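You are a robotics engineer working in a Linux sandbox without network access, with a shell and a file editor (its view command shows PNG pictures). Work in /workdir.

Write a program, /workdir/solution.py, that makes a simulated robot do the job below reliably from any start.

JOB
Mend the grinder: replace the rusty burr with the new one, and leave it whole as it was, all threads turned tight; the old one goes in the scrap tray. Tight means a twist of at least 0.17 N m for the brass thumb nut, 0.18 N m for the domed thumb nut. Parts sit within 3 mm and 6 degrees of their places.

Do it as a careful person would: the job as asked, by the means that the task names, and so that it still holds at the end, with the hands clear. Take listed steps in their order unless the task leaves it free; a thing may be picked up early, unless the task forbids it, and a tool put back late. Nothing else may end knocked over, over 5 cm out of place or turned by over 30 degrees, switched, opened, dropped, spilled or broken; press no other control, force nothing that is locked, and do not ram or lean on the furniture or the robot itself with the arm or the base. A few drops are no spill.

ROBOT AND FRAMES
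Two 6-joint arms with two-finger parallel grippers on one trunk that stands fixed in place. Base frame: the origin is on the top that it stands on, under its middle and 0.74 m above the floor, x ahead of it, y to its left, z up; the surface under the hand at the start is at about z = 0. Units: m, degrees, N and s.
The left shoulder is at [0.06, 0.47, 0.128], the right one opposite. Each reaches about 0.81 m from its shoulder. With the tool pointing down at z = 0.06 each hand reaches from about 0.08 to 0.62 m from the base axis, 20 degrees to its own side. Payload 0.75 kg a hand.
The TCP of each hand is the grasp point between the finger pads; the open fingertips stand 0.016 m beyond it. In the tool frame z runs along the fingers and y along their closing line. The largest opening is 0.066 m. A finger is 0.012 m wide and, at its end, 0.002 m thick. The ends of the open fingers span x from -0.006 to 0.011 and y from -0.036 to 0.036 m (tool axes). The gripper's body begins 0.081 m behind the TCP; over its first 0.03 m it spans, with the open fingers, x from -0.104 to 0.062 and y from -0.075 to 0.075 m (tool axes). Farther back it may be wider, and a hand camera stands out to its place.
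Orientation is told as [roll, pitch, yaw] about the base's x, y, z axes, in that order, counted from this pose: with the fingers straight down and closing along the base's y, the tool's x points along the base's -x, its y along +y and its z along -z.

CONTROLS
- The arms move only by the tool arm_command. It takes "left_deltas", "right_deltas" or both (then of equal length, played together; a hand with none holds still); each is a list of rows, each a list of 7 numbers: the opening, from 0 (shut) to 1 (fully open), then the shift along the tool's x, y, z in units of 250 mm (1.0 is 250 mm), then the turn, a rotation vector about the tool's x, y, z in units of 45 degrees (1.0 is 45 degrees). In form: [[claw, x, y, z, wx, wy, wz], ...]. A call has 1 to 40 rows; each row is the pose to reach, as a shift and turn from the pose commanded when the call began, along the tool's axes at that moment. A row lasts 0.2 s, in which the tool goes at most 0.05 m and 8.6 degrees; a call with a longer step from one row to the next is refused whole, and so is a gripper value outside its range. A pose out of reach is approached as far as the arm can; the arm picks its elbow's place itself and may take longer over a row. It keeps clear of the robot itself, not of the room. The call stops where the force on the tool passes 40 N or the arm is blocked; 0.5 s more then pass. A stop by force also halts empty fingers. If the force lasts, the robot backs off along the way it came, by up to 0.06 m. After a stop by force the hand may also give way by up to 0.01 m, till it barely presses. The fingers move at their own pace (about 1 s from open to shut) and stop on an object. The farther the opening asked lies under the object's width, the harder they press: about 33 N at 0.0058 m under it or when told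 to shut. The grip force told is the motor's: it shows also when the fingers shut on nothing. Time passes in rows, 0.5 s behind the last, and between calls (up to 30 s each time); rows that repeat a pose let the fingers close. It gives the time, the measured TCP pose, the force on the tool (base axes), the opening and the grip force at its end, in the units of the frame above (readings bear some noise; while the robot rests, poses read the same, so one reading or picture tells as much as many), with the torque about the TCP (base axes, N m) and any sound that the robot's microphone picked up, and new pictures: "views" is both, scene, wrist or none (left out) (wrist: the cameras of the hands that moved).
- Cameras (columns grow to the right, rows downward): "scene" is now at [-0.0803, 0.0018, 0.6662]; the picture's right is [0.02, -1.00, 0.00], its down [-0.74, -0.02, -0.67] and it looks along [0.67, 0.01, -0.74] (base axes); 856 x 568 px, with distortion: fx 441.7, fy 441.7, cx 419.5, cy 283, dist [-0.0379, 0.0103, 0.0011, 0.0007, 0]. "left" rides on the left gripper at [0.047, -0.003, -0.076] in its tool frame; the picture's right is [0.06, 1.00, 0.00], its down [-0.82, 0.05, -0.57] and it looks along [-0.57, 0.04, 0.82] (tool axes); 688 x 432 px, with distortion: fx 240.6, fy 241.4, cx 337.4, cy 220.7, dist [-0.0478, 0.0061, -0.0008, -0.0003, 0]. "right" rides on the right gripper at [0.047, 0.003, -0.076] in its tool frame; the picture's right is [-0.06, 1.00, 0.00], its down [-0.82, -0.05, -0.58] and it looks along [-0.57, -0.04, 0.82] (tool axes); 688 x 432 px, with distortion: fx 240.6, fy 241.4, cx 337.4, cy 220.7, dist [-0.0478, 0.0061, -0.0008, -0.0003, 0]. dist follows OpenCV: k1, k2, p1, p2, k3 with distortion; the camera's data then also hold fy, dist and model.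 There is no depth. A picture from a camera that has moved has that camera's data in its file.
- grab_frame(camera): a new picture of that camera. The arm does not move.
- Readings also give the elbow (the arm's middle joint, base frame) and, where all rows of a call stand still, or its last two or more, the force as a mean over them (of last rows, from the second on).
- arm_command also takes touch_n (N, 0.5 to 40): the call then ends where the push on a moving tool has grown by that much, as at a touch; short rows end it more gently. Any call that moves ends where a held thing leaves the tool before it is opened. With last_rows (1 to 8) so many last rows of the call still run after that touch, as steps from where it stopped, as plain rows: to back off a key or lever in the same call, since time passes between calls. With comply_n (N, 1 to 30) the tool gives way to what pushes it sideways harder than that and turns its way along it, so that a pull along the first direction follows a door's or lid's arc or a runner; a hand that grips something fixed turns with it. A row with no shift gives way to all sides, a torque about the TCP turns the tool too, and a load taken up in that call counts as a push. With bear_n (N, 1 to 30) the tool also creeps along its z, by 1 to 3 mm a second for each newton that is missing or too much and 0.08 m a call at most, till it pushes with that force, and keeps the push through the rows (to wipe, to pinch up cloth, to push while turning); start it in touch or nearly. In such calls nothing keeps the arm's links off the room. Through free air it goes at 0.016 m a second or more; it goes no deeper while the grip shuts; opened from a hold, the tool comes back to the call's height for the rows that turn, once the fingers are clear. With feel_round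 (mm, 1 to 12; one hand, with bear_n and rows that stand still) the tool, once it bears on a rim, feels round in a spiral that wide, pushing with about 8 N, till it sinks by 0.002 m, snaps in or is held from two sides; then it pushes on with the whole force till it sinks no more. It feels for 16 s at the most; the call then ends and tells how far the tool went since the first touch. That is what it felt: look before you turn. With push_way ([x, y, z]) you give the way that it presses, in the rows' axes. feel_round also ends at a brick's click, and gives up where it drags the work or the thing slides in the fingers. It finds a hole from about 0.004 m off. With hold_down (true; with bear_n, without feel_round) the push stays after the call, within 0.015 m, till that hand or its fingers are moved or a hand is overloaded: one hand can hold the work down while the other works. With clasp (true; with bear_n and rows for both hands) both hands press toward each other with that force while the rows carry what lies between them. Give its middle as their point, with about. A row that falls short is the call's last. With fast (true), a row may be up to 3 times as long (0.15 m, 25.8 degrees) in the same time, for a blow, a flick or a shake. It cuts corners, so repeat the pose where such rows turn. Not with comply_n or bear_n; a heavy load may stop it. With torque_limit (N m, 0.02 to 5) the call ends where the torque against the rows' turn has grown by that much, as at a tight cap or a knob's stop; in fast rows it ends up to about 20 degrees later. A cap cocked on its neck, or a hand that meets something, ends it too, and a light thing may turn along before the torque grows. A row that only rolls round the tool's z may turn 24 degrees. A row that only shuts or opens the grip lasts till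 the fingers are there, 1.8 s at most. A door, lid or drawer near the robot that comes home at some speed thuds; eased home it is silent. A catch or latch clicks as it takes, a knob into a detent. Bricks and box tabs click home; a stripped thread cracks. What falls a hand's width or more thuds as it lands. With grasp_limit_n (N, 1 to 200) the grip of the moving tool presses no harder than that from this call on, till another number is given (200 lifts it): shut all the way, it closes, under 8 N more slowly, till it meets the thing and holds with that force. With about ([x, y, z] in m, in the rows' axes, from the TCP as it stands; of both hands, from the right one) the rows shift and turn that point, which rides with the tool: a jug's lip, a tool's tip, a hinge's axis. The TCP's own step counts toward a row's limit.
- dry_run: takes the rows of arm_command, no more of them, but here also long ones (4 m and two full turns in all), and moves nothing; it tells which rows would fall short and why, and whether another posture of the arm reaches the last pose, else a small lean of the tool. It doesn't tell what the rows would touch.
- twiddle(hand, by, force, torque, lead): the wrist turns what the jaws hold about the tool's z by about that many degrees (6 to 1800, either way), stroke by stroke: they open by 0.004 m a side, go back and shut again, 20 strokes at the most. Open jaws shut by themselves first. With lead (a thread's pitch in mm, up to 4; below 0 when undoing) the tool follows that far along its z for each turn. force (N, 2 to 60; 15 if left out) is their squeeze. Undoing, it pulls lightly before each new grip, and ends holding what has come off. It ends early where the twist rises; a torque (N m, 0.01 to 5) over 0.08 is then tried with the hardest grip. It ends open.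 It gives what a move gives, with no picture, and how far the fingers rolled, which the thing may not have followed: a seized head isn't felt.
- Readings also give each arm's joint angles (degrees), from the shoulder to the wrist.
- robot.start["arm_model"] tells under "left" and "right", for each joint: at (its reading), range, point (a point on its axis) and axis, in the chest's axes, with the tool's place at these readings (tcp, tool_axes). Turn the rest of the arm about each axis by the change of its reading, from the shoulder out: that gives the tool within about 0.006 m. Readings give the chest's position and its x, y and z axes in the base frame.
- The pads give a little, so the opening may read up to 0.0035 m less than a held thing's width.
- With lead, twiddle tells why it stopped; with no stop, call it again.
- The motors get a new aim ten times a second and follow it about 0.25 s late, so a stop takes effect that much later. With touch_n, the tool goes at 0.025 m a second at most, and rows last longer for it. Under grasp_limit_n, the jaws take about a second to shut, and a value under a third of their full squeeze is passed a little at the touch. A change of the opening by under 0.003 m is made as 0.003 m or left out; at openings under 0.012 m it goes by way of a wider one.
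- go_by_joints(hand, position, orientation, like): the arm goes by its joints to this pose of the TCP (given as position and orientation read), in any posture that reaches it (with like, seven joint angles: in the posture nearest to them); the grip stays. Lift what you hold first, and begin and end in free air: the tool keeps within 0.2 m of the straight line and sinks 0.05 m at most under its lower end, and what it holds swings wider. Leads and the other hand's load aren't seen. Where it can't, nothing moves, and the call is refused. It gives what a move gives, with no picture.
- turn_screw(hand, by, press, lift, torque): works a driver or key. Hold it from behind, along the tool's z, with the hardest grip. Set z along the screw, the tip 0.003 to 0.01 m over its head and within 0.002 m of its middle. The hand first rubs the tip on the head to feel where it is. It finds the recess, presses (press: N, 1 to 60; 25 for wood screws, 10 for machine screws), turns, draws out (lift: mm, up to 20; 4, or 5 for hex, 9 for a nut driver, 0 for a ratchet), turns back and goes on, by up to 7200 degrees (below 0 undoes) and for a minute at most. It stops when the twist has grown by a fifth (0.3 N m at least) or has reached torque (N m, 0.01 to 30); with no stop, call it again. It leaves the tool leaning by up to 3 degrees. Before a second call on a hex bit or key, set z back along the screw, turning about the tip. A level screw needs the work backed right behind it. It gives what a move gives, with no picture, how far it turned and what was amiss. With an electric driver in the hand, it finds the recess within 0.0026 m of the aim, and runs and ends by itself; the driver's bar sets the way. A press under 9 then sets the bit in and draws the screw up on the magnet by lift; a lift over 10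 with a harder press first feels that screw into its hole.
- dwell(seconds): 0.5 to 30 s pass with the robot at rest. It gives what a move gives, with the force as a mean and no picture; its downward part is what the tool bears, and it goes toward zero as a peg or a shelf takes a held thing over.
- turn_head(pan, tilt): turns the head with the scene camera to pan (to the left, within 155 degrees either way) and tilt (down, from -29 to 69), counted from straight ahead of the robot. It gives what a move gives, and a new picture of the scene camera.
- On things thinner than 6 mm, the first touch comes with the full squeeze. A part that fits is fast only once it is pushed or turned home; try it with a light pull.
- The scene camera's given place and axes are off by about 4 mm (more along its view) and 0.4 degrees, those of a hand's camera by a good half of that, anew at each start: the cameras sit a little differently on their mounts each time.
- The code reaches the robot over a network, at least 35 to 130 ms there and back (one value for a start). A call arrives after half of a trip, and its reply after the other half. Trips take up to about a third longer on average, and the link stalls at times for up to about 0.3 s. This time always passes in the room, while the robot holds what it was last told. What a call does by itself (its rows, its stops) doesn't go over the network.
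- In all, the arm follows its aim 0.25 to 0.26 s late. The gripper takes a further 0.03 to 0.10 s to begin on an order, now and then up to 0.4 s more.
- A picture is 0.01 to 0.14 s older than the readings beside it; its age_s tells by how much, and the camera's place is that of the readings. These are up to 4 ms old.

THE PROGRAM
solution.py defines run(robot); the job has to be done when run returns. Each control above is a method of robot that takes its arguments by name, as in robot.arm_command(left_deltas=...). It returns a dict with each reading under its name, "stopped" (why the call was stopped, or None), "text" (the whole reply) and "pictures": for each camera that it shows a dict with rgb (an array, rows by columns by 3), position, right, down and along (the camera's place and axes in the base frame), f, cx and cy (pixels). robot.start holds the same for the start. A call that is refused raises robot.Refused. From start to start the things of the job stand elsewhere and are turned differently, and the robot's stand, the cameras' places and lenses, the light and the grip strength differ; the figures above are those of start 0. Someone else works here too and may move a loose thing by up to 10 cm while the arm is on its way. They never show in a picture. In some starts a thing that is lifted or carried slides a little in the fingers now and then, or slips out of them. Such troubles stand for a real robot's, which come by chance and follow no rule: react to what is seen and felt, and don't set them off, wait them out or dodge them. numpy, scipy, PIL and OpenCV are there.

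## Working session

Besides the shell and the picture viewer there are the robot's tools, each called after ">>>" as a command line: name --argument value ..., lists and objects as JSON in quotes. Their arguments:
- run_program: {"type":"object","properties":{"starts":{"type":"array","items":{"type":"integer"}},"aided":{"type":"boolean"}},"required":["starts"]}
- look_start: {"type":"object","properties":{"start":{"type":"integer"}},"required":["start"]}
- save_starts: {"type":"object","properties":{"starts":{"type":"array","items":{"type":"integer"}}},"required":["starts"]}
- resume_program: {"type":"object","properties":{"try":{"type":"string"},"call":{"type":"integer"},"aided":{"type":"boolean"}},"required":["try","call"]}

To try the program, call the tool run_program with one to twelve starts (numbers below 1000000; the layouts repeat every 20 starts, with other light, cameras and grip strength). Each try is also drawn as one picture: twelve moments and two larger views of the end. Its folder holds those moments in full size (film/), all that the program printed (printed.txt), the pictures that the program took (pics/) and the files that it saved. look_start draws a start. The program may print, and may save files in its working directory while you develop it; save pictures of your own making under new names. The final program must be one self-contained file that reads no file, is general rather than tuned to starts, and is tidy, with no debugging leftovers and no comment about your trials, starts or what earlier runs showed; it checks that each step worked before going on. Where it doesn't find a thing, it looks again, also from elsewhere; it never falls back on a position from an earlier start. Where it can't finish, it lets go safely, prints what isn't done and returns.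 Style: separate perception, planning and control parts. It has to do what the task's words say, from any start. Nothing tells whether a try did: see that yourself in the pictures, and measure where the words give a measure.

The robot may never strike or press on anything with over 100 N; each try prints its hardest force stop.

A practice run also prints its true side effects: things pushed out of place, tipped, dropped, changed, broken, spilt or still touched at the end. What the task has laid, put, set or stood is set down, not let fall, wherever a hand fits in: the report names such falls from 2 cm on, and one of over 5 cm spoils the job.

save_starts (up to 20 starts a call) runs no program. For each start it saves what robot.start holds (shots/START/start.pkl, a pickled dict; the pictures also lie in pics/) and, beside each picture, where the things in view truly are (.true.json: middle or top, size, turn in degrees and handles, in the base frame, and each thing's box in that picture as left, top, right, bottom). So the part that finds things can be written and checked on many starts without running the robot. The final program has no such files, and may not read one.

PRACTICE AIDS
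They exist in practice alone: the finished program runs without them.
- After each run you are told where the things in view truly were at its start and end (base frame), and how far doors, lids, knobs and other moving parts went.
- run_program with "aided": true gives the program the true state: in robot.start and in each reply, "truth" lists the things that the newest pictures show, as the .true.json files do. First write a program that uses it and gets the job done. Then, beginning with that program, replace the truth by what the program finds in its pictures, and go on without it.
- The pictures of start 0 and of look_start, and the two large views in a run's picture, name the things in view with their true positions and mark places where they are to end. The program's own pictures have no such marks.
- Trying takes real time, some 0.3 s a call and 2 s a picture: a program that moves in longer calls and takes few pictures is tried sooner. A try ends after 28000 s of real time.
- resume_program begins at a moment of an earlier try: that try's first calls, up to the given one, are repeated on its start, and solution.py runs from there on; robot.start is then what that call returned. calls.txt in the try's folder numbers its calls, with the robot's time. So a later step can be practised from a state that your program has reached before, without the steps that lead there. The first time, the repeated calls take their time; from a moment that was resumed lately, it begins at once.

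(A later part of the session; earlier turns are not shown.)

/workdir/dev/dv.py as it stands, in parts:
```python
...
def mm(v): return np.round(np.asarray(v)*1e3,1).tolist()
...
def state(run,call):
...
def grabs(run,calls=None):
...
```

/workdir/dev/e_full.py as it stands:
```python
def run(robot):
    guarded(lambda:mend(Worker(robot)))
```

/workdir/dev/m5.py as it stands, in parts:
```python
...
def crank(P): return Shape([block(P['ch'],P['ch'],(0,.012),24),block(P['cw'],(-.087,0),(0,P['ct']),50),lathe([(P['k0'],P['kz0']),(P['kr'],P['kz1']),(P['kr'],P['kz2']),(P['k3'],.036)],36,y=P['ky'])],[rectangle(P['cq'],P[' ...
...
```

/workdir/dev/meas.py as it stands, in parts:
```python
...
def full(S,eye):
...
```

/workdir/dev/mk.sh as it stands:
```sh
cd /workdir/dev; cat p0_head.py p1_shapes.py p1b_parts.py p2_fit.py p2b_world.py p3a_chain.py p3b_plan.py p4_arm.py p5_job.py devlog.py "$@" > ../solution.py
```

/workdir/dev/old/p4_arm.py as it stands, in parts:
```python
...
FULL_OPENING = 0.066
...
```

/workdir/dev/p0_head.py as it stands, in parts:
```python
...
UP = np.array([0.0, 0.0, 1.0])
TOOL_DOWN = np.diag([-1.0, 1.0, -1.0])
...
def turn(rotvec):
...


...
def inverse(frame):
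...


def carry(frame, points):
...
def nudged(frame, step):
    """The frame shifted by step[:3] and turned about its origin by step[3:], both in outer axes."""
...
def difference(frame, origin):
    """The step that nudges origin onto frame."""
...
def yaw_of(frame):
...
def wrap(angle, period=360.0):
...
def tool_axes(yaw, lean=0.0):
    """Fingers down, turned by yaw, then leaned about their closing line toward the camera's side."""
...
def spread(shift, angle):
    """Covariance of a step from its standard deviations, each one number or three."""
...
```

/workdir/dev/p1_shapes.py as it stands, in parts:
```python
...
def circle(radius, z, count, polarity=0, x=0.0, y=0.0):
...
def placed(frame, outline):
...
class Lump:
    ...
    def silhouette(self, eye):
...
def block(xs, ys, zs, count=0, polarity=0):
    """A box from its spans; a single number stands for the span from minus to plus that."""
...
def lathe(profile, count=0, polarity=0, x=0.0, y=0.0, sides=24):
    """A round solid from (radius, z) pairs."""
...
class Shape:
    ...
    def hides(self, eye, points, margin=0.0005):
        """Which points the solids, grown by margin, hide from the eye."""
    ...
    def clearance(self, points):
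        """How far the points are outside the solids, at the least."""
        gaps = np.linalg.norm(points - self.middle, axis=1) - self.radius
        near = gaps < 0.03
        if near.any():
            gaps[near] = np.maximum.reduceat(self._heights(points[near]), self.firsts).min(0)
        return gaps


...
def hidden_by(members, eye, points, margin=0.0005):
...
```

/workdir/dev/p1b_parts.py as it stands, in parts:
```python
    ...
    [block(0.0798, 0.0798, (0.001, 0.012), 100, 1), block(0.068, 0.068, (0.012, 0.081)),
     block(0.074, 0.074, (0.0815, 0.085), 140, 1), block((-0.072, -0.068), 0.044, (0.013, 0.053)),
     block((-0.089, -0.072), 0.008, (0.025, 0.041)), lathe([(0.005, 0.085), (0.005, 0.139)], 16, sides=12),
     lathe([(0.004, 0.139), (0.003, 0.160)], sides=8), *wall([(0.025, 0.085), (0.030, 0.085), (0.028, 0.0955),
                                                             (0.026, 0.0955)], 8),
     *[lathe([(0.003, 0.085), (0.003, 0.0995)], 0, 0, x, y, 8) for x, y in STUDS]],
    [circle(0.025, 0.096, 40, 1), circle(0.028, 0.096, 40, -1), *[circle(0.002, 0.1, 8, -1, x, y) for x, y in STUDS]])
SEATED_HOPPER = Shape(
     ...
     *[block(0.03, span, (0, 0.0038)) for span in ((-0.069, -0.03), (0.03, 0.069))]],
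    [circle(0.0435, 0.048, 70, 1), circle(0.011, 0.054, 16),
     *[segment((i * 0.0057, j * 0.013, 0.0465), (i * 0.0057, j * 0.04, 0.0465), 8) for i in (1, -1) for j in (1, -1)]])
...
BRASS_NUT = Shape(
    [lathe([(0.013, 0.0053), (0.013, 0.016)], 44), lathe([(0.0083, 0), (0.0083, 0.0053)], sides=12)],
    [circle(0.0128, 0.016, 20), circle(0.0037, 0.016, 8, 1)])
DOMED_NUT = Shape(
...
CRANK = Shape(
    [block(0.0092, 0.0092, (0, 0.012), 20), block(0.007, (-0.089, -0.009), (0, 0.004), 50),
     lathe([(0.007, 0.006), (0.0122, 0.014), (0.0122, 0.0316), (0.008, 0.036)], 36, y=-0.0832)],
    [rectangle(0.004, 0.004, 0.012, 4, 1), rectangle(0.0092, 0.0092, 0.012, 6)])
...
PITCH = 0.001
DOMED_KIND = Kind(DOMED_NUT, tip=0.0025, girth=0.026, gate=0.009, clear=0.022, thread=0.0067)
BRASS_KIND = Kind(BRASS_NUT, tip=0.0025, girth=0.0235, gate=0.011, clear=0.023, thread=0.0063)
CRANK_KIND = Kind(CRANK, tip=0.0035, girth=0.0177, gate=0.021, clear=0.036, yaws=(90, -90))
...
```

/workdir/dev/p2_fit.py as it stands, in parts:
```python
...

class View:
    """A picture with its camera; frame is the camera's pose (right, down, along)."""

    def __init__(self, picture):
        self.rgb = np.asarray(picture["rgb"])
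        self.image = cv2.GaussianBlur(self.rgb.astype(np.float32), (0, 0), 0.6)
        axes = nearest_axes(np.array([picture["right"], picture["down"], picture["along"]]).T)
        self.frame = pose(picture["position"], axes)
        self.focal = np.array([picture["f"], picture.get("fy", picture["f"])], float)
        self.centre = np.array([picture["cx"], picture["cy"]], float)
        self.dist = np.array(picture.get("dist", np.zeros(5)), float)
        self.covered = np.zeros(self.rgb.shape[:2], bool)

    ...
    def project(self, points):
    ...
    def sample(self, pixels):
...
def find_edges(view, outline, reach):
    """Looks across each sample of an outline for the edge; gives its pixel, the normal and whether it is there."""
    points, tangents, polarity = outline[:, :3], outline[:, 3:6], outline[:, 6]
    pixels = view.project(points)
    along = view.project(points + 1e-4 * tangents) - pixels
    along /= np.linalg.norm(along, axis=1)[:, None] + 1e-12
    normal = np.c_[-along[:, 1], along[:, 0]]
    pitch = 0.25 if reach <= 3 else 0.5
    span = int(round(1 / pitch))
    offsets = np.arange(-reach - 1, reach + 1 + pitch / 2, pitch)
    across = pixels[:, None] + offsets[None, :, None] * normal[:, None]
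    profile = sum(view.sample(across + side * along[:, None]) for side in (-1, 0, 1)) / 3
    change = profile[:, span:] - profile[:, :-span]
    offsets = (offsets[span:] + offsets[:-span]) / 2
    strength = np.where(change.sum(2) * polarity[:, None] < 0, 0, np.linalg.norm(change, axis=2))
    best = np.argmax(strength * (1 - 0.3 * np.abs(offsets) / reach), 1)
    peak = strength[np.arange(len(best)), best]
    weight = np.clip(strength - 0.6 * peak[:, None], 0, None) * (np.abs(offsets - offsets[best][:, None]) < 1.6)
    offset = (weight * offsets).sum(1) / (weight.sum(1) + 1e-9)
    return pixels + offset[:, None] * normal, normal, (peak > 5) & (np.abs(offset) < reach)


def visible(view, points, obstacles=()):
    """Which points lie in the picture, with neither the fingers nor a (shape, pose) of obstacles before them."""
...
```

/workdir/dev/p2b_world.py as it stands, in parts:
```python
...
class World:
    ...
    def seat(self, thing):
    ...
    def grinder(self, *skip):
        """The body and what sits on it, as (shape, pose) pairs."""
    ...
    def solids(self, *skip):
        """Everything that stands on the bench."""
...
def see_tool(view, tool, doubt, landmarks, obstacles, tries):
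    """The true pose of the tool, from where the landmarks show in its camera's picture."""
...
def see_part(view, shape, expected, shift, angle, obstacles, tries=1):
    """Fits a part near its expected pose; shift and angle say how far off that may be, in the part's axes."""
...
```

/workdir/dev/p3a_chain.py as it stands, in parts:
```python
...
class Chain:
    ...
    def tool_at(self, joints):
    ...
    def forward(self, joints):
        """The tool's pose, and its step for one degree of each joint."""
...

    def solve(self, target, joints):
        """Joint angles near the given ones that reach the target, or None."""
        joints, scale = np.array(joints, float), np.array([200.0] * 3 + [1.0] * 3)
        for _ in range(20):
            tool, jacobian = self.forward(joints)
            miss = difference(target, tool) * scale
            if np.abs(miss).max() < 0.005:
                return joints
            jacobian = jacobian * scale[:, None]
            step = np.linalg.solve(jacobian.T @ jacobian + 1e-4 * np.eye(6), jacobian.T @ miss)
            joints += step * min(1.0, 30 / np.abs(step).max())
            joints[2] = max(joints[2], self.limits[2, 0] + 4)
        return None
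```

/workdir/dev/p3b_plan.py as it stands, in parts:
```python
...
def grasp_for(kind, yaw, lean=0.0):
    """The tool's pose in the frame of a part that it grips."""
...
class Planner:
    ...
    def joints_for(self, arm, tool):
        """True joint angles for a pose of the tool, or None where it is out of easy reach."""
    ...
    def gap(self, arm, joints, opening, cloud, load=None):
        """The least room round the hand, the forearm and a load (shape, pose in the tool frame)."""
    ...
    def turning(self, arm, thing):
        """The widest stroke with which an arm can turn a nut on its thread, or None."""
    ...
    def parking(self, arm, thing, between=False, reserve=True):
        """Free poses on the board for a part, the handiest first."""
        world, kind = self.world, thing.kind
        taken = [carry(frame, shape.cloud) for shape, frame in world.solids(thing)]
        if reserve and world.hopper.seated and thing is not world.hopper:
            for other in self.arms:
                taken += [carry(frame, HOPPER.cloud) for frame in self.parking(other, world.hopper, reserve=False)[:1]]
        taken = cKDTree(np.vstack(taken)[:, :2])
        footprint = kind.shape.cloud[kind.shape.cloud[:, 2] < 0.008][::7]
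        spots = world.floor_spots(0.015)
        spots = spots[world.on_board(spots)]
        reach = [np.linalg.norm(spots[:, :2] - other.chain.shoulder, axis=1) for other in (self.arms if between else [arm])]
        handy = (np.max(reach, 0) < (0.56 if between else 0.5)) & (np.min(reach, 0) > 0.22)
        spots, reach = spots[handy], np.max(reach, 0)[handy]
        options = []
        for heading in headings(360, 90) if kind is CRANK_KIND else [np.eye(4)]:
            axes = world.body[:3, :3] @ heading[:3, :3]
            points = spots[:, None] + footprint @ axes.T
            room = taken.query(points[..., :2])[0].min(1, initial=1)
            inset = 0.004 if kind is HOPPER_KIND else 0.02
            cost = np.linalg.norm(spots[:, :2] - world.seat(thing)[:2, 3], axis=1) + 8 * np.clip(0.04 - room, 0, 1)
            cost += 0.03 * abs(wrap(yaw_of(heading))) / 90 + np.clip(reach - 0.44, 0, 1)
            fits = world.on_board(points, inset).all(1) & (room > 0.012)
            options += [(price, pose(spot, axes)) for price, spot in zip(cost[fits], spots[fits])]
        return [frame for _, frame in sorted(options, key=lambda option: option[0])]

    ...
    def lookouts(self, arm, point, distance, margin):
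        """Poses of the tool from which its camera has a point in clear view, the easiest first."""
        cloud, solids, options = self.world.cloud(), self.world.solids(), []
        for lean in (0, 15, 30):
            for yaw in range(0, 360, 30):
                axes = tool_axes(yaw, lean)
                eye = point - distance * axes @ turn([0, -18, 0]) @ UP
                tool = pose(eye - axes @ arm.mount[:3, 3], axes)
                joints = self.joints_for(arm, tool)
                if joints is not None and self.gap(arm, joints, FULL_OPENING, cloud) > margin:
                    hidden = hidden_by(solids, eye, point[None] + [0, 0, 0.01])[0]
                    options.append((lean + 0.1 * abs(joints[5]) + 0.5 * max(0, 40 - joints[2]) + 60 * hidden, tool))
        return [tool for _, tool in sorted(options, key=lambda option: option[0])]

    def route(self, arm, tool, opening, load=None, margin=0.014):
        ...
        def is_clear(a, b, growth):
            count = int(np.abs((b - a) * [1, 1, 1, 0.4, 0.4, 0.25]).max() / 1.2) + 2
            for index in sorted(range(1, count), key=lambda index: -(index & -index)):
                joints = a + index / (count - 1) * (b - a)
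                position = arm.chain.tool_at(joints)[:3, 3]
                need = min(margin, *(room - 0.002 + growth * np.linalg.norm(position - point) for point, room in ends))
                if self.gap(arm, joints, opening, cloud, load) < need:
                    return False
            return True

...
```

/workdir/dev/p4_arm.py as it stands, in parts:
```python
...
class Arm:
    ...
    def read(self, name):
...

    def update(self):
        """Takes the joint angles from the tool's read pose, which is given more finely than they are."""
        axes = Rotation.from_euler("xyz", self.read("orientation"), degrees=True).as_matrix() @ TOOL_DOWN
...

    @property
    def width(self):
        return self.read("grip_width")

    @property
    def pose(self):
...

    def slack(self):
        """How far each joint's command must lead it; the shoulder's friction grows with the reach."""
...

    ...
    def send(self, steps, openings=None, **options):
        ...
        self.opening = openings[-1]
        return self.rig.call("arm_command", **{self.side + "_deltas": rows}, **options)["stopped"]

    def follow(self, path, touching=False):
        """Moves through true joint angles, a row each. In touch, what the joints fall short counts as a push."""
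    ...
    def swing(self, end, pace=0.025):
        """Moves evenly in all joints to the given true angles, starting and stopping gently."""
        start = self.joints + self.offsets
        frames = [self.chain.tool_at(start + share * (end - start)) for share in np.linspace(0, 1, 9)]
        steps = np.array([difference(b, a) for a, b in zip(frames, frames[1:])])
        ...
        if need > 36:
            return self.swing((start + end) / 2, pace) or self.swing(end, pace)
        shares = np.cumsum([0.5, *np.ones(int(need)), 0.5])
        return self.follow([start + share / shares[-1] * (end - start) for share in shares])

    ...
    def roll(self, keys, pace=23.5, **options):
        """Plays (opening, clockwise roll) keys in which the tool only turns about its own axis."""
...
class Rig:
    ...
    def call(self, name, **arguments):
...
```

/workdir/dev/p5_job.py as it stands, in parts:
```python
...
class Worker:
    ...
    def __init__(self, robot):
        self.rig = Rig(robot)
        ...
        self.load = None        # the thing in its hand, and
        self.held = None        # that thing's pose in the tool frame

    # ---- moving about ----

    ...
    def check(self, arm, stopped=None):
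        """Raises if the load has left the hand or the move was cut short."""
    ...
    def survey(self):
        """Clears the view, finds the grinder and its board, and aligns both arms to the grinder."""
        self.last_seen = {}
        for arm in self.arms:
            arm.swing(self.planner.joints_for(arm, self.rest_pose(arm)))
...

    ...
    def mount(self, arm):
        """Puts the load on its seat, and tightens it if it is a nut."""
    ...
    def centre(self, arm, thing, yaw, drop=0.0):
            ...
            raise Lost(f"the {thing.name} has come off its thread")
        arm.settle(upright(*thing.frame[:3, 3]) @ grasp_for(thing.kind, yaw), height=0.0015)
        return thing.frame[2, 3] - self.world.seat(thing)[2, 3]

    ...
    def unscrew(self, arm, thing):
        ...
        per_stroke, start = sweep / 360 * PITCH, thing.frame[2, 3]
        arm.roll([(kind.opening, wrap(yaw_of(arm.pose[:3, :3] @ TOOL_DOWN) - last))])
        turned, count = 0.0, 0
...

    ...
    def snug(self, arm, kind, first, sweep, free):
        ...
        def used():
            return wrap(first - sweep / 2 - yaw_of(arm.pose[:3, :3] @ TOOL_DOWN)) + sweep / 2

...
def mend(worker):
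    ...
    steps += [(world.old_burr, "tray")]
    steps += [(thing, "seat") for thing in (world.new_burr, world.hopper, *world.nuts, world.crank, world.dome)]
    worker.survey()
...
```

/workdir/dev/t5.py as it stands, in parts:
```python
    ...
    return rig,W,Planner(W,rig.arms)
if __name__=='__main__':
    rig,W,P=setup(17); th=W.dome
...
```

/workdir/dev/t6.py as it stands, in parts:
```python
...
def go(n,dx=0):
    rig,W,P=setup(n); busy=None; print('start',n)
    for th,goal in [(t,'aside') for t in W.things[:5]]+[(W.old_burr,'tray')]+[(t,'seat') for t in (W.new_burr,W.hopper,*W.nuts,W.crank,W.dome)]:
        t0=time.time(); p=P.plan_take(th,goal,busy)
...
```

View /workdir/pics/z.png

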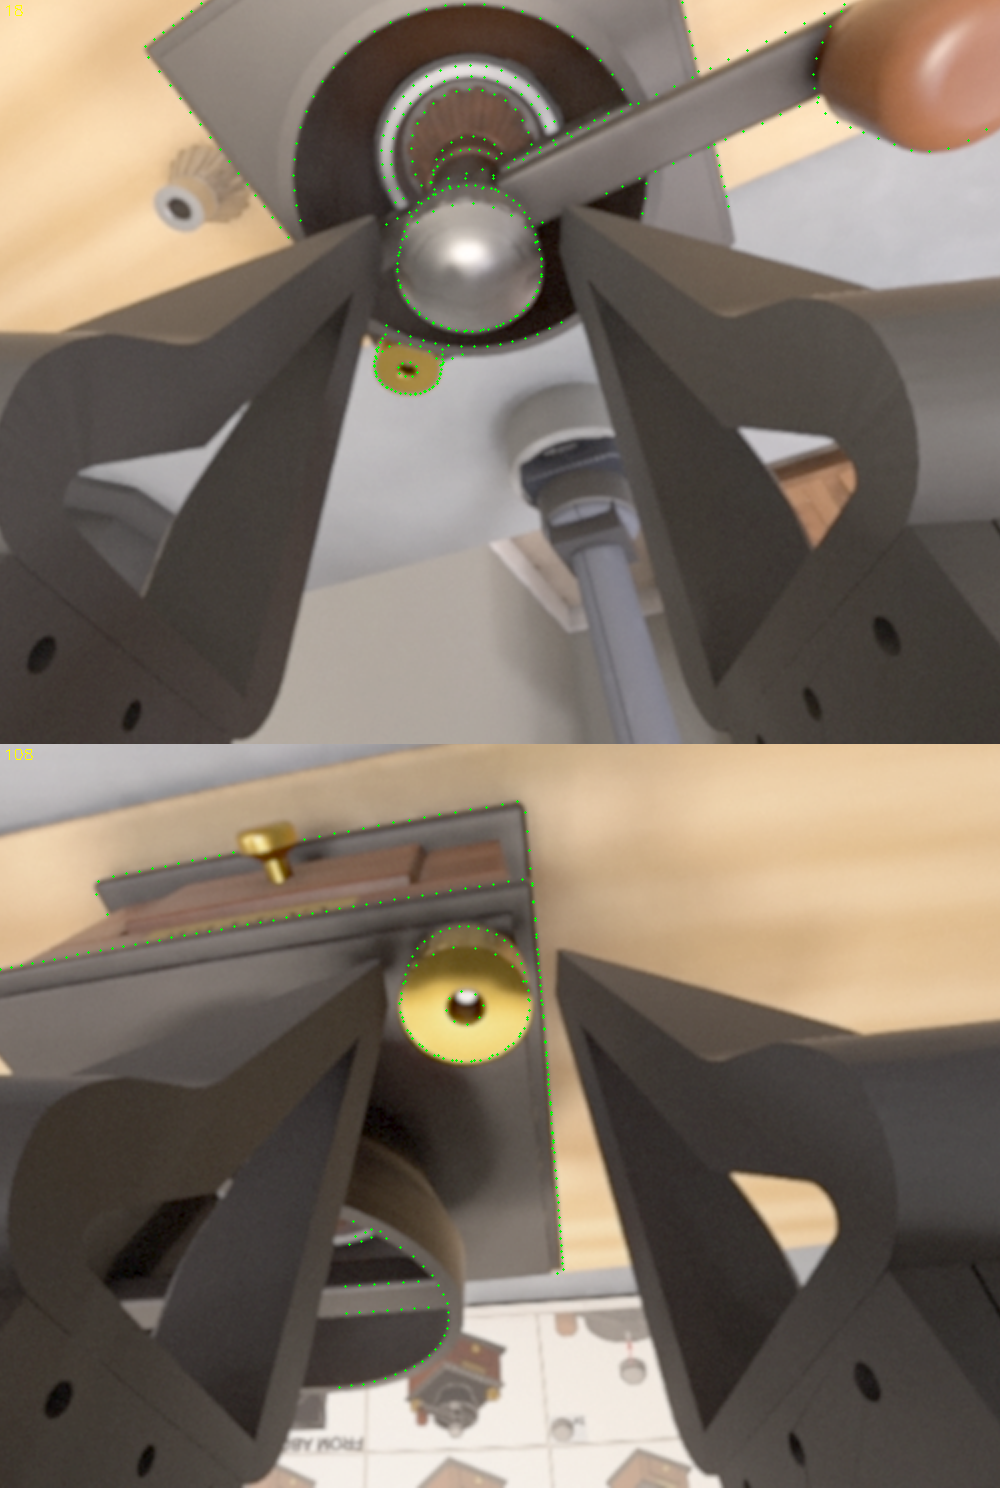

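```bash
cd /workdir/dev; cat > t9.py <<'E'
from dv import *
# bundle adjustment: per-element outward offset (mm) and height offset
def elements(shape,eye):
    E=shape.edges+[s.silhouette(eye) for s in shape.skins]
    return np.vstack([np.c_[e,np.full(len(e),i)] for i,e in enumerate(E)])
NAMES={id(v):k for k,v in list(globals().items()) if isinstance(v,Shape)}
def collect(v,mem,others=()):
    out=[]
    for k,(sh,F) in enumerate(mem):
        eye=carry(inverse(F),v.eye); e=elements(sh,eye); e=e[~sh.hides(eye,e[:,:3],-.0004)]; e=placed(F,e)
        e=e[visible(v,e[:,:3],list(others))&~hidden_by(mem[:k]+mem[k+1:],v.eye,e[:,:3],-.0002)]
        if not len(e): continue
        tg,n,f=find_edges(v,e,2.5)
        out+=[(NAMES[id(sh)]+str(int(i)),p,t,nn) for p,i,t,nn,ff in zip(e[:,:3],e[:,7],tg,n,f) if ff]
    return out
def bundle(data,zs=.4):
    keys=sorted({c[0] for v,C in data for c in C}); K=len(keys); N=len(data); A=[];b=[]
    for j,(v,C) in enumerate(data):
        P=np.array([c[1] for c in C]); T=np.array([c[2] for c in C]); Nn=np.array([c[3] for c in C]); idx=np.array([keys.index(c[0]) for c in C])
        res=lambda Q:((v.project(Q)-T)*Nn).sum(1); r=res(P); J=np.zeros((len(P),6*N+2*K))
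        for a in range(6):
            st=np.zeros(6); st[a]=1e-3 if a<3 else .1; M=nudged(v.frame,st)@inverse(v.frame); J[:,6*j+a]=res(carry(inverse(M),P))-r
        J[np.arange(len(P)),6*N+idx]=v.focal[0]*1e-3/((P-v.eye)@v.frame[:3,2]); J[np.arange(len(P)),6*N+K+idx]=res(P+[0,0,1e-3])-r
        A.append(J); b.append(r)
    A=np.vstack(A); b=np.concatenate(b); x=np.zeros(A.shape[1]); R=np.diag([1/9]*6*N+[1/.5**2]*K+[1/zs**2]*K)*10
    for s in (1.2,.8,.6,.5,.5,.5):
        w=1/(1+((b+A@x)/s)**2)**2/.3**2; x=-np.linalg.solve(A.T@(A*w[:,None])+R,A.T@(w*b))
    print('mad',np.median(np.abs(b+A@x)).round(3),'cam shift along view',np.round([x[6*j:6*j+3]@v.frame[:3,2] for j,(v,C) in enumerate(data)],1))
    print(' '.join('%s(%d) %.2f/%.2f;'%(k,sum(c[0]==k for v,C in data for c in C),x[6*N+i],x[6*N+K+i]) for i,k in enumerate(keys)))
if __name__=='__main__':
  for g in (1,2.2):
    for run,c0,calls in (((14,17),10,[14,16,18,21,72,77,79,104,106,108,111]),((14,6),12,[16,18,20,24,30])):
        W=state(run,c0).world; data=[]
        for v in grabs(run,calls):
            v.image=cv2.GaussianBlur((255*(v.rgb/255.)**g).astype(np.float32),(0,0),.6)
            mem=W.grinder(W.crank) if v.i<50 else W.grinder(W.dome,W.crank)
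            data.append((v,collect(v,mem,[(CRANK,W.crank.frame)] if v.i<90 else [])))
        print(g,run); bundle(data)
E
python t9.py
```

```text
1 (14, 17)
mad 0.13 cam shift along view [0.5 0.4 0.3 0.2 0.4 0.4 0.3 0.1 0.2 0.2 0.4]
BODY0(173) -0.32/-0.56; BODY1(178) 0.31/-0.08; BODY4(198) -0.29/0.04; BODY5(716) -0.20/-0.25; BRASS_NUT0(222) 0.32/0.23; BRASS_NUT1(86) 0.17/-0.04; BRASS_NUT2(398) 0.19/0.13; BURR0(42) -0.41/0.05; BURR2(39) 0.24/-0.04; BURR3(89) -0.00/0.09; DOMED_NUT0(95) 0.33/0.03; DOMED_NUT1(201) 0.29/-0.00; SEATED_HOPPER0(418) -0.18/0.33; SEATED_HOPPER1(13) 0.05/0.01; SEATED_HOPPER2(53) 0.28/0.25; SEATED_HOPPER3(21) 0.14/0.03; SEATED_HOPPER4(46) 0.01/-0.08; SEATED_HOPPER5(7) -0.00/-0.06;
1 (14, 6)
mad 0.092 cam shift along view [0.8 0.7 0.7 0.7 0.7]
BODY0(111) -0.14/-0.28; BODY1(114) 0.07/-0.18; BODY5(346) -0.32/-0.05; BRASS_NUT0(139) 0.23/0.20; BRASS_NUT1(52) -0.15/-0.08; BRASS_NUT2(254) 0.07/0.15; BURR0(46) 0.43/-0.04; BURR2(45) 0.43/-0.06; BURR3(80) -0.00/0.11; DOMED_NUT0(110) 0.14/-0.03; DOMED_NUT1(242) 0.15/-0.18; SEATED_HOPPER0(244) -0.13/0.40; SEATED_HOPPER1(14) -0.04/0.01; SEATED_HOPPER2(24) -0.50/0.05; SEATED_HOPPER3(22) 0.38/0.07; SEATED_HOPPER4(21) 0.14/-0.02;
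2.2 (14, 17)
mad 0.096 cam shift along view [1.  0.9 0.8 0.6 0.9 0.7 0.5 0.1 0.2 0.3 0.5]
BODY0(172) -0.03/-0.51; BODY1(176) -0.04/-0.49; BODY4(198) -0.09/0.11; BODY5(694) -0.12/-0.23; BRASS_NUT0(213) 0.21/0.26; BRASS_NUT1(83) 0.36/0.15; BRASS_NUT2(317) 0.07/0.16; BURR0(5) 0.05/-0.01; BURR2(5) 0.26/-0.03; BURR3(35) 0.04/-0.00; DOMED_NUT0(87) 0.08/-0.05; DOMED_NUT1(141) 0.05/-0.11; SEATED_HOPPER0(341) -0.07/0.45; SEATED_HOPPER1(2) 0.02/0.00; SEATED_HOPPER2(30) 0.24/0.20; SEATED_HOPPER3(20) 0.26/0.06; SEATED_HOPPER4(24) 0.20/0.07; SEATED_HOPPER5(5) -0.13/0.07;
2.2 (14, 6)
mad 0.09 cam shift along view [0.9 0.9 0.8 0.8 0.8]
BODY0(110) -0.03/-0.24; BODY1(113) -0.05/-0.26; BODY5(346) -0.29/-0.03; BRASS_NUT0(141) 0.24/0.34; BRASS_NUT1(53) 0.04/-0.13; BRASS_NUT2(207) 0.14/0.19; BURR0(35) 0.35/-0.04; BURR2(31) 0.46/-0.07; BURR3(68) -0.01/0.05; DOMED_NUT0(104) 0.04/-0.09; DOMED_NUT1(213) 0.08/-0.25; SEATED_HOPPER0(244) -0.08/0.47; SEATED_HOPPER1(8) -0.06/0.01; SEATED_HOPPER2(16) -0.59/0.07; SEATED_HOPPER3(22) 0.51/0.09; SEATED_HOPPER4(16) 0.27/-0.05;
```

```bash
cd /workdir/dev; python - <<'E'
s=open('p2_fit.py').read()
s=s.replace("""        self.image = cv2.GaussianBlur(self.rgb.astype(np.float32), (0, 0), 0.6)
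""","""        self.image = cv2.GaussianBlur(self.rgb.astype(np.float32) ** GAMMA, (0, 0), 0.6) ** (1 / GAMMA)
""")
s=s.replace("""class View:""","""GAMMA = 2.2


class View:""")
s=s.replace("""    profile = sum(view.sample(across + side * along[:, None]) for side in (-1, 0, 1)) / 3
    change = profile[:, span:] - profile[:, :-span]
""","""    profile = np.abs(sum(view.sample(across + side * along[:, None]) for side in (-1, 0, 1))) / 3
    change, light = (values[:, span:] - values[:, :-span] for values in (profile, profile ** GAMMA))
""")
s=s.replace("""    weight = np.clip(strength - 0.6 * peak[:, None], 0, None) * (np.abs(offsets - offsets[best][:, None]) < 1.6)
""","""    light = np.linalg.norm(light, axis=2) * (strength > 0) * (np.abs(offsets - offsets[best][:, None]) < 1.9)
    weight = np.clip(light - 0.6 * light.max(1, keepdims=True), 0, None)
""")
s=s.replace("offsets = np.arange(-reach - 1, reach + 1 + pitch / 2, pitch)","offsets = np.arange(-reach - 1.5, reach + 1.5 + pitch / 2, pitch)")
s=s.replace("best = np.argmax(strength * (1 - 0.3 * np.abs(offsets) / reach), 1)","best = np.argmax(strength * (1 - 0.3 * np.abs(offsets) / reach) * (np.abs(offsets) < reach + 0.6), 1)")
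open('p2_fit.py','w').write(s)
s=open('p1b_parts.py').read()
s=s.replace("block(0.074, 0.074, (0.0815, 0.085), 140, 1)","block(0.0738, 0.0738, (0.0814, 0.0849), 140, 1)")
s=s.replace("circle(0.025, 0.096, 40, 1), circle(0.028, 0.096, 40, -1)","circle(0.025, 0.0956, 40, 1), circle(0.028, 0.0956, 40, -1)").replace("(0.028, 0.0955)","(0.028, 0.0952)").replace("(0.026, 0.0955)","(0.026, 0.0952)")
s=s.replace("circle(0.0435, 0.048, 70, 1)","circle(0.0434, 0.0484, 70, 1)")
s=s.replace("lathe([(0.013, 0.0053), (0.013, 0.016)], 44)","lathe([(0.0131, 0.0053), (0.0131, 0.016)], 44)").replace("circle(0.0128, 0.016, 20)","circle(0.0130, 0.016, 20)")
open('p1b_parts.py','w').write(s)
E
sed -i 's/for g in (1,2.2):/for g in (1,):/; s/^ *v.image=.*//' t9.py; python t9.py
cat > t10.py <<'E'
from dv import *
for run,c0,calls in (((14,17),10,[14,16,18,21,104,106,108,111]),((14,6),12,[16,18,20,24,30])):
    W=state(run,c0).world
    for v in grabs(run,calls):
        tool=v.frame@inverse(v.d['mount']); un=[W.crank,W.dome,*W.nuts] if v.i<50 else W.nuts
        m=see_tool(v,tool,spread(.002,.5),W.grinder(W.crank,W.dome,*W.nuts),[(t.kind.shape,t.frame) for t in un],1); v.frame=m.frame@v.d['mount']
        th=W.dome if v.i<50 else W.nuts[0]; p=see_part(v,th.kind.shape,W.seat(th),[.0008,.0008,.002],[.7,.7,.01],W.solids(th,W.crank,W.dome))
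        print(run,v.i,'%.2f %.2f'%(m.share,p.share),mm(p.frame[:3,3]-W.seat(th)[:3,3]))
E
python t10.py
```

```text
1 (14, 17)
mad 0.104 cam shift along view [1.  1.  0.8 0.7 1.  0.8 0.6 0.1 0.2 0.3 0.6]
BODY0(174) -0.04/-0.32; BODY1(177) -0.04/-0.26; BODY4(199) -0.07/0.08; BODY5(715) 0.08/-0.21; BRASS_NUT0(225) 0.02/0.24; BRASS_NUT1(85) 0.36/0.13; BRASS_NUT2(382) -0.04/0.17; BURR0(40) -0.44/0.07; BURR2(37) 0.34/-0.04; BURR3(90) 0.11/0.06; DOMED_NUT0(95) 0.07/-0.12; DOMED_NUT1(197) 0.06/-0.20; SEATED_HOPPER0(405) 0.02/0.03; SEATED_HOPPER1(11) -0.05/0.01; SEATED_HOPPER2(53) -0.09/0.52; SEATED_HOPPER3(21) 0.25/0.06; SEATED_HOPPER4(45) 0.36/-0.10; SEATED_HOPPER5(7) -0.15/0.02;
1 (14, 6)
mad 0.091 cam shift along view [1.  0.9 0.8 0.8 0.8]
BODY0(111) -0.02/-0.06; BODY1(114) -0.07/-0.07; BODY5(345) -0.04/-0.07; BRASS_NUT0(138) 0.04/0.35; BRASS_NUT1(53) 0.05/-0.14; BRASS_NUT2(238) 0.07/0.11; BURR0(46) 0.28/-0.01; BURR2(45) 0.47/-0.07; BURR3(70) 0.04/0.09; DOMED_NUT0(110) 0.02/-0.07; DOMED_NUT1(238) 0.05/-0.22; SEATED_HOPPER0(244) 0.01/0.10; SEATED_HOPPER1(13) -0.09/0.02; SEATED_HOPPER2(24) -0.60/0.06; SEATED_HOPPER3(22) 0.54/0.10; SEATED_HOPPER4(21) 0.28/-0.05;
(14, 17) 14 0.87 0.81 [0.2, -0.1, 0.3]
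(14, 17) 16 0.85 0.90 [0.2, -0.1, 0.2]
(14, 17) 18 0.81 0.88 [0.1, -0.1, 0.1]
(14, 17) 21 0.77 0.90 [-0.2, 0.1, 0.3]
(14, 17) 104 0.81 0.76 [0.3, -0.3, -0.2]
(14, 17) 106 0.80 0.76 [0.3, -0.3, -0.2]
(14, 17) 108 0.83 0.81 [0.3, -0.1, -0.2]
(14, 17) 111 0.91 0.81 [0.1, 0.0, 0.1]
(14, 6) 16 0.84 0.94 [0.2, -0.1, 0.2]
(14, 6) 18 0.84 0.91 [0.1, -0.1, 0.1]
(14, 6) 20 0.85 0.88 [0.1, -0.1, 0.1]
(14, 6) 24 0.82 0.89 [0.1, 0.1, 0.3]
(14, 6) 30 0.81 0.96 [0.1, 0.1, 0.2]
```

```bash
cd /workdir/dev; python - <<'E'
s=open('p3a_chain.py').read()
s=s.replace('''    def solve(self, target, joints):''','''    def blend(self, start, end, shares):
        """Joint angles along a way on which the tool's height and its distance from the shoulder change evenly."""
        def polar(tool):
            return np.array([np.linalg.norm(tool[:2, 3] - self.shoulder), tool[2, 3]])

        first, last = polar(self.tool_at(start)), polar(self.tool_at(end))
        for share in shares:
            joints = start + share * (end - start)
            tool, jacobian = self.forward(joints)
            outward, upward = first + share * (last - first) - polar(tool)
            miss = np.r_[outward * (tool[:2, 3] - self.shoulder) / polar(tool)[0], upward, 0, 0, 0]
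            yield joints + self.step(jacobian, miss)

    @staticmethod
    def step(jacobian, miss):
        """The change of the joints that makes up a small miss of the tool."""
        scale = np.array([200.0] * 3 + [1.0] * 3)
        jacobian = jacobian * scale[:, None]
        return np.linalg.solve(jacobian.T @ jacobian + 1e-4 * np.eye(6), jacobian.T @ (miss * scale))

    def solve(self, target, joints):''')
a=s.index("        joints, scale = np.array(joints, float)"); b=s.index("            joints += step * min")
s=s[:a]+'''        joints = np.array(joints, float)
        for _ in range(20):
            tool, jacobian = self.forward(joints)
            miss = difference(target, tool)
            if np.abs(miss[:3]).max() < 2.5e-5 and np.abs(miss[3:]).max() < 0.005:
                return joints
            step = self.step(jacobian, miss)
'''+s[b:]
open('p3a_chain.py','w').write(s)

s=open('p3b_plan.py').read()
s=s.replace('''            for index in sorted(range(1, count), key=lambda index: -(index & -index)):
                joints = a + index / (count - 1) * (b - a)
''','''            coarse_first = sorted(range(1, count), key=lambda index: -(index & -index))
            for joints in arm.chain.blend(a, b, np.array(coarse_first) / (count - 1)):
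''')
a=s.index("        for lean in (0, 15, 30):"); b=s.index("        return [tool for _, tool in sorted(options")
s=s[:a]+'''        for lean, stretch in ((0, 1), (15, 1), (30, 1), (20, 1.2), (35, 1.2), (50, 1.3)):
            for yaw in range(0, 360, 30):
                axes = tool_axes(yaw, lean)
                eye = point - stretch * distance * axes @ turn([0, -18, 0]) @ UP
                tool = pose(eye - axes @ arm.mount[:3, 3], axes)
                joints = self.joints_for(arm, tool)
                if joints is not None and self.gap(arm, joints, FULL_OPENING, cloud) > margin:
                    hidden = hidden_by(solids, eye, point[None] + [0, 0, 0.01])[0]
                    strain = 0.1 * abs(joints[5]) + 0.5 * max(0, 40 - joints[2])
                    options.append((lean + 100 * (stretch - 1) + strain + 60 * hidden, tool))
'''+s[b:]
s=s.replace('''        taken = cKDTree(np.vstack(taken)[:, :2])''','''        if world.new_burr.frame is not None and thing is not world.new_burr:
            taken.append(carry(world.new_burr.frame, circle(0.032, 0, 24)[:, :3]))
        taken = cKDTree(np.vstack(taken)[:, :2])''')
open('p3b_plan.py','w').write(s)

s=open('p1_shapes.py').read()
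s=s.replace("near = gaps < 0.03","near = gaps < 0.05")
open('p1_shapes.py','w').write(s)

s=open('p4_arm.py').read()
s=s.replace('''        return self.rig.call("arm_command", **{self.side + "_deltas": rows}, **options)["stopped"]
''','''        reply = self.rig.call("arm_command", **{self.side + "_deltas": rows}, **options)
        return reply["stopped"] or ("fell short of its aim" if "out of reach" in reply["text"] else None)
''')
s=s.replace("return self.swing((start + end) / 2, pace) or self.swing(end, pace)","return self.swing(next(self.chain.blend(start, end, [0.5])), pace) or self.swing(end, pace)")
s=s.replace("frames = [self.chain.tool_at(start + share * (end - start)) for share in np.linspace(0, 1, 9)]","frames = [self.chain.tool_at(joints) for joints in self.chain.blend(start, end, np.linspace(0, 1, 9))]")
s=s.replace("return self.follow([start + share / shares[-1] * (end - start) for share in shares])","return self.follow(list(self.chain.blend(start, end, shares / shares[-1])))")
s=s.replace('''    def slack(self):''','''    @property
    def yaw(self):
        return yaw_of(self.pose[:3, :3] @ TOOL_DOWN)

    def slack(self):''')
open('p4_arm.py','w').write(s)

s=open('p5_job.py').read()
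s=s.replace("arm.roll([(kind.opening, wrap(yaw_of(arm.pose[:3, :3] @ TOOL_DOWN) - last))])","self.check(arm, arm.roll([(kind.opening, sweep + wrap(arm.yaw - turning.first))]))")
s=s.replace("wrap(first - sweep / 2 - yaw_of(arm.pose[:3, :3] @ TOOL_DOWN))","wrap(first - sweep / 2 - arm.yaw)")
s=s.replace("grasp_for(thing.kind, yaw), height=0.0015)","grasp_for(thing.kind, yaw), side=0.001)")
s=s.replace("(world.new_burr, world.hopper, *world.nuts, world.crank, world.dome)","(world.new_burr, world.hopper, *world.nuts[::-1], world.crank, world.dome)")
s=s.replace("        self.last_seen = {}\n","").replace("        self.held = None        # that thing's pose in the tool frame\n","        self.held = None        # that thing's pose in the tool frame\n        self.last_seen = {}\n")
s=s.replace('''            if (arm.pose @ self.held)[2, 3] - frame[2, 3] < (kind.thread + kind.gate) / 2 if kind.thread else \\
                    (arm.pose @ self.held)[2, 3] - frame[2, 3] < 0.003:
''','''            if (arm.pose @ self.held)[2, 3] - frame[2, 3] < ((kind.thread + kind.gate) / 2 if kind.thread else 0.003):
''')
open('p5_job.py','w').write(s)
s=open('p1b_parts.py').read()
s=s.replace("DOMED_NUT, tip=0.0025","DOMED_NUT, tip=0.003").replace("BRASS_NUT, tip=0.0025","BRASS_NUT, tip=0.003")
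open('p1b_parts.py','w').write(s)
E
sed -i 's/(W.new_burr,W.hopper,\*W.nuts,W.crank/(W.new_burr,W.hopper,*W.nuts[::-1],W.crank/; s/rig,W,P=setup(n); busy=None; print(.start.,n)/rig,W,P=setup(n); busy=None; print("start",n,[len(P.lookouts(a,carry(W.body,[0,0,.11]),.23,.045)) for a in rig.arms])/' t6.py
export OMP_NUM_THREADS=1 OPENBLAS_NUM_THREADS=1; (python t6.py '[17,0,2,15,19]' > /tmp/a.txt 2>&1 &  python t6.py '[6,16,1,13,3]' > /tmp/b.txt 2>&1; wait); cat /tmp/a.txt /tmp/b.txt | grep -E "start|NONE|Trouble|Error|lean [23]|[0-9][0-9]s$"
```

```text
start 17 [14, 22]
start 0 [35, 7]
   rusty burr tray right lean 30 el 39 ro -9 -> 151 57 [ 280. -315.] -60 str 7 None [198] [260, 70] 2 0 1s
start 2 [34, 8]
   rusty burr tray right lean 20 el 43 ro 7 -> 149 -9 [ 280. -365.] -30 str 1 None [213, 198] [260, 70] 1 1 1s
   new burr seat right lean 20 el 105 ro -9 -> 43 7 [295.  60.] 0 str 1 None [98] [240, 225] 2 0 1s
start 15 [34, 8]
   rusty burr tray right lean 20 el 43 ro 7 -> 149 -9 [ 280. -365.] -30 str 1 None [213, 198] [260, 70] 1 1 1s
   new burr seat right lean 20 el 110 ro -0 -> 43 7 [295.  60.] 0 str 1 None [98] [240, 225] 2 0 1s
start 19 [34, 8]
   rusty burr tray right lean 20 el 43 ro 7 -> 149 -9 [ 280. -365.] -30 str 1 None [213, 198] [260, 70] 1 1 1s
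start 6 [15, 20]
   new burr seat left lean 20 el 123 ro 10 -> 52 6 [295. -40.] -15 str 1 None [98] [240, 225] 2 0 1s
start 16 [34, 8]
   rusty burr tray right lean 20 el 43 ro 7 -> 149 -9 [ 280. -365.] -30 str 1 None [213, 198] [260, 70] 1 1 1s
start 1 [20, 9]
start 13 [20, 9]
start 3 [35, 7]
   rusty burr tray right lean 30 el 39 ro -9 -> 151 57 [ 280. -315.] -60 str 7 None [198] [260, 70] 2 0 1s
```

```bash
cd /workdir/dev; sh mk.sh e_full.py
```

```text
(no output)
```

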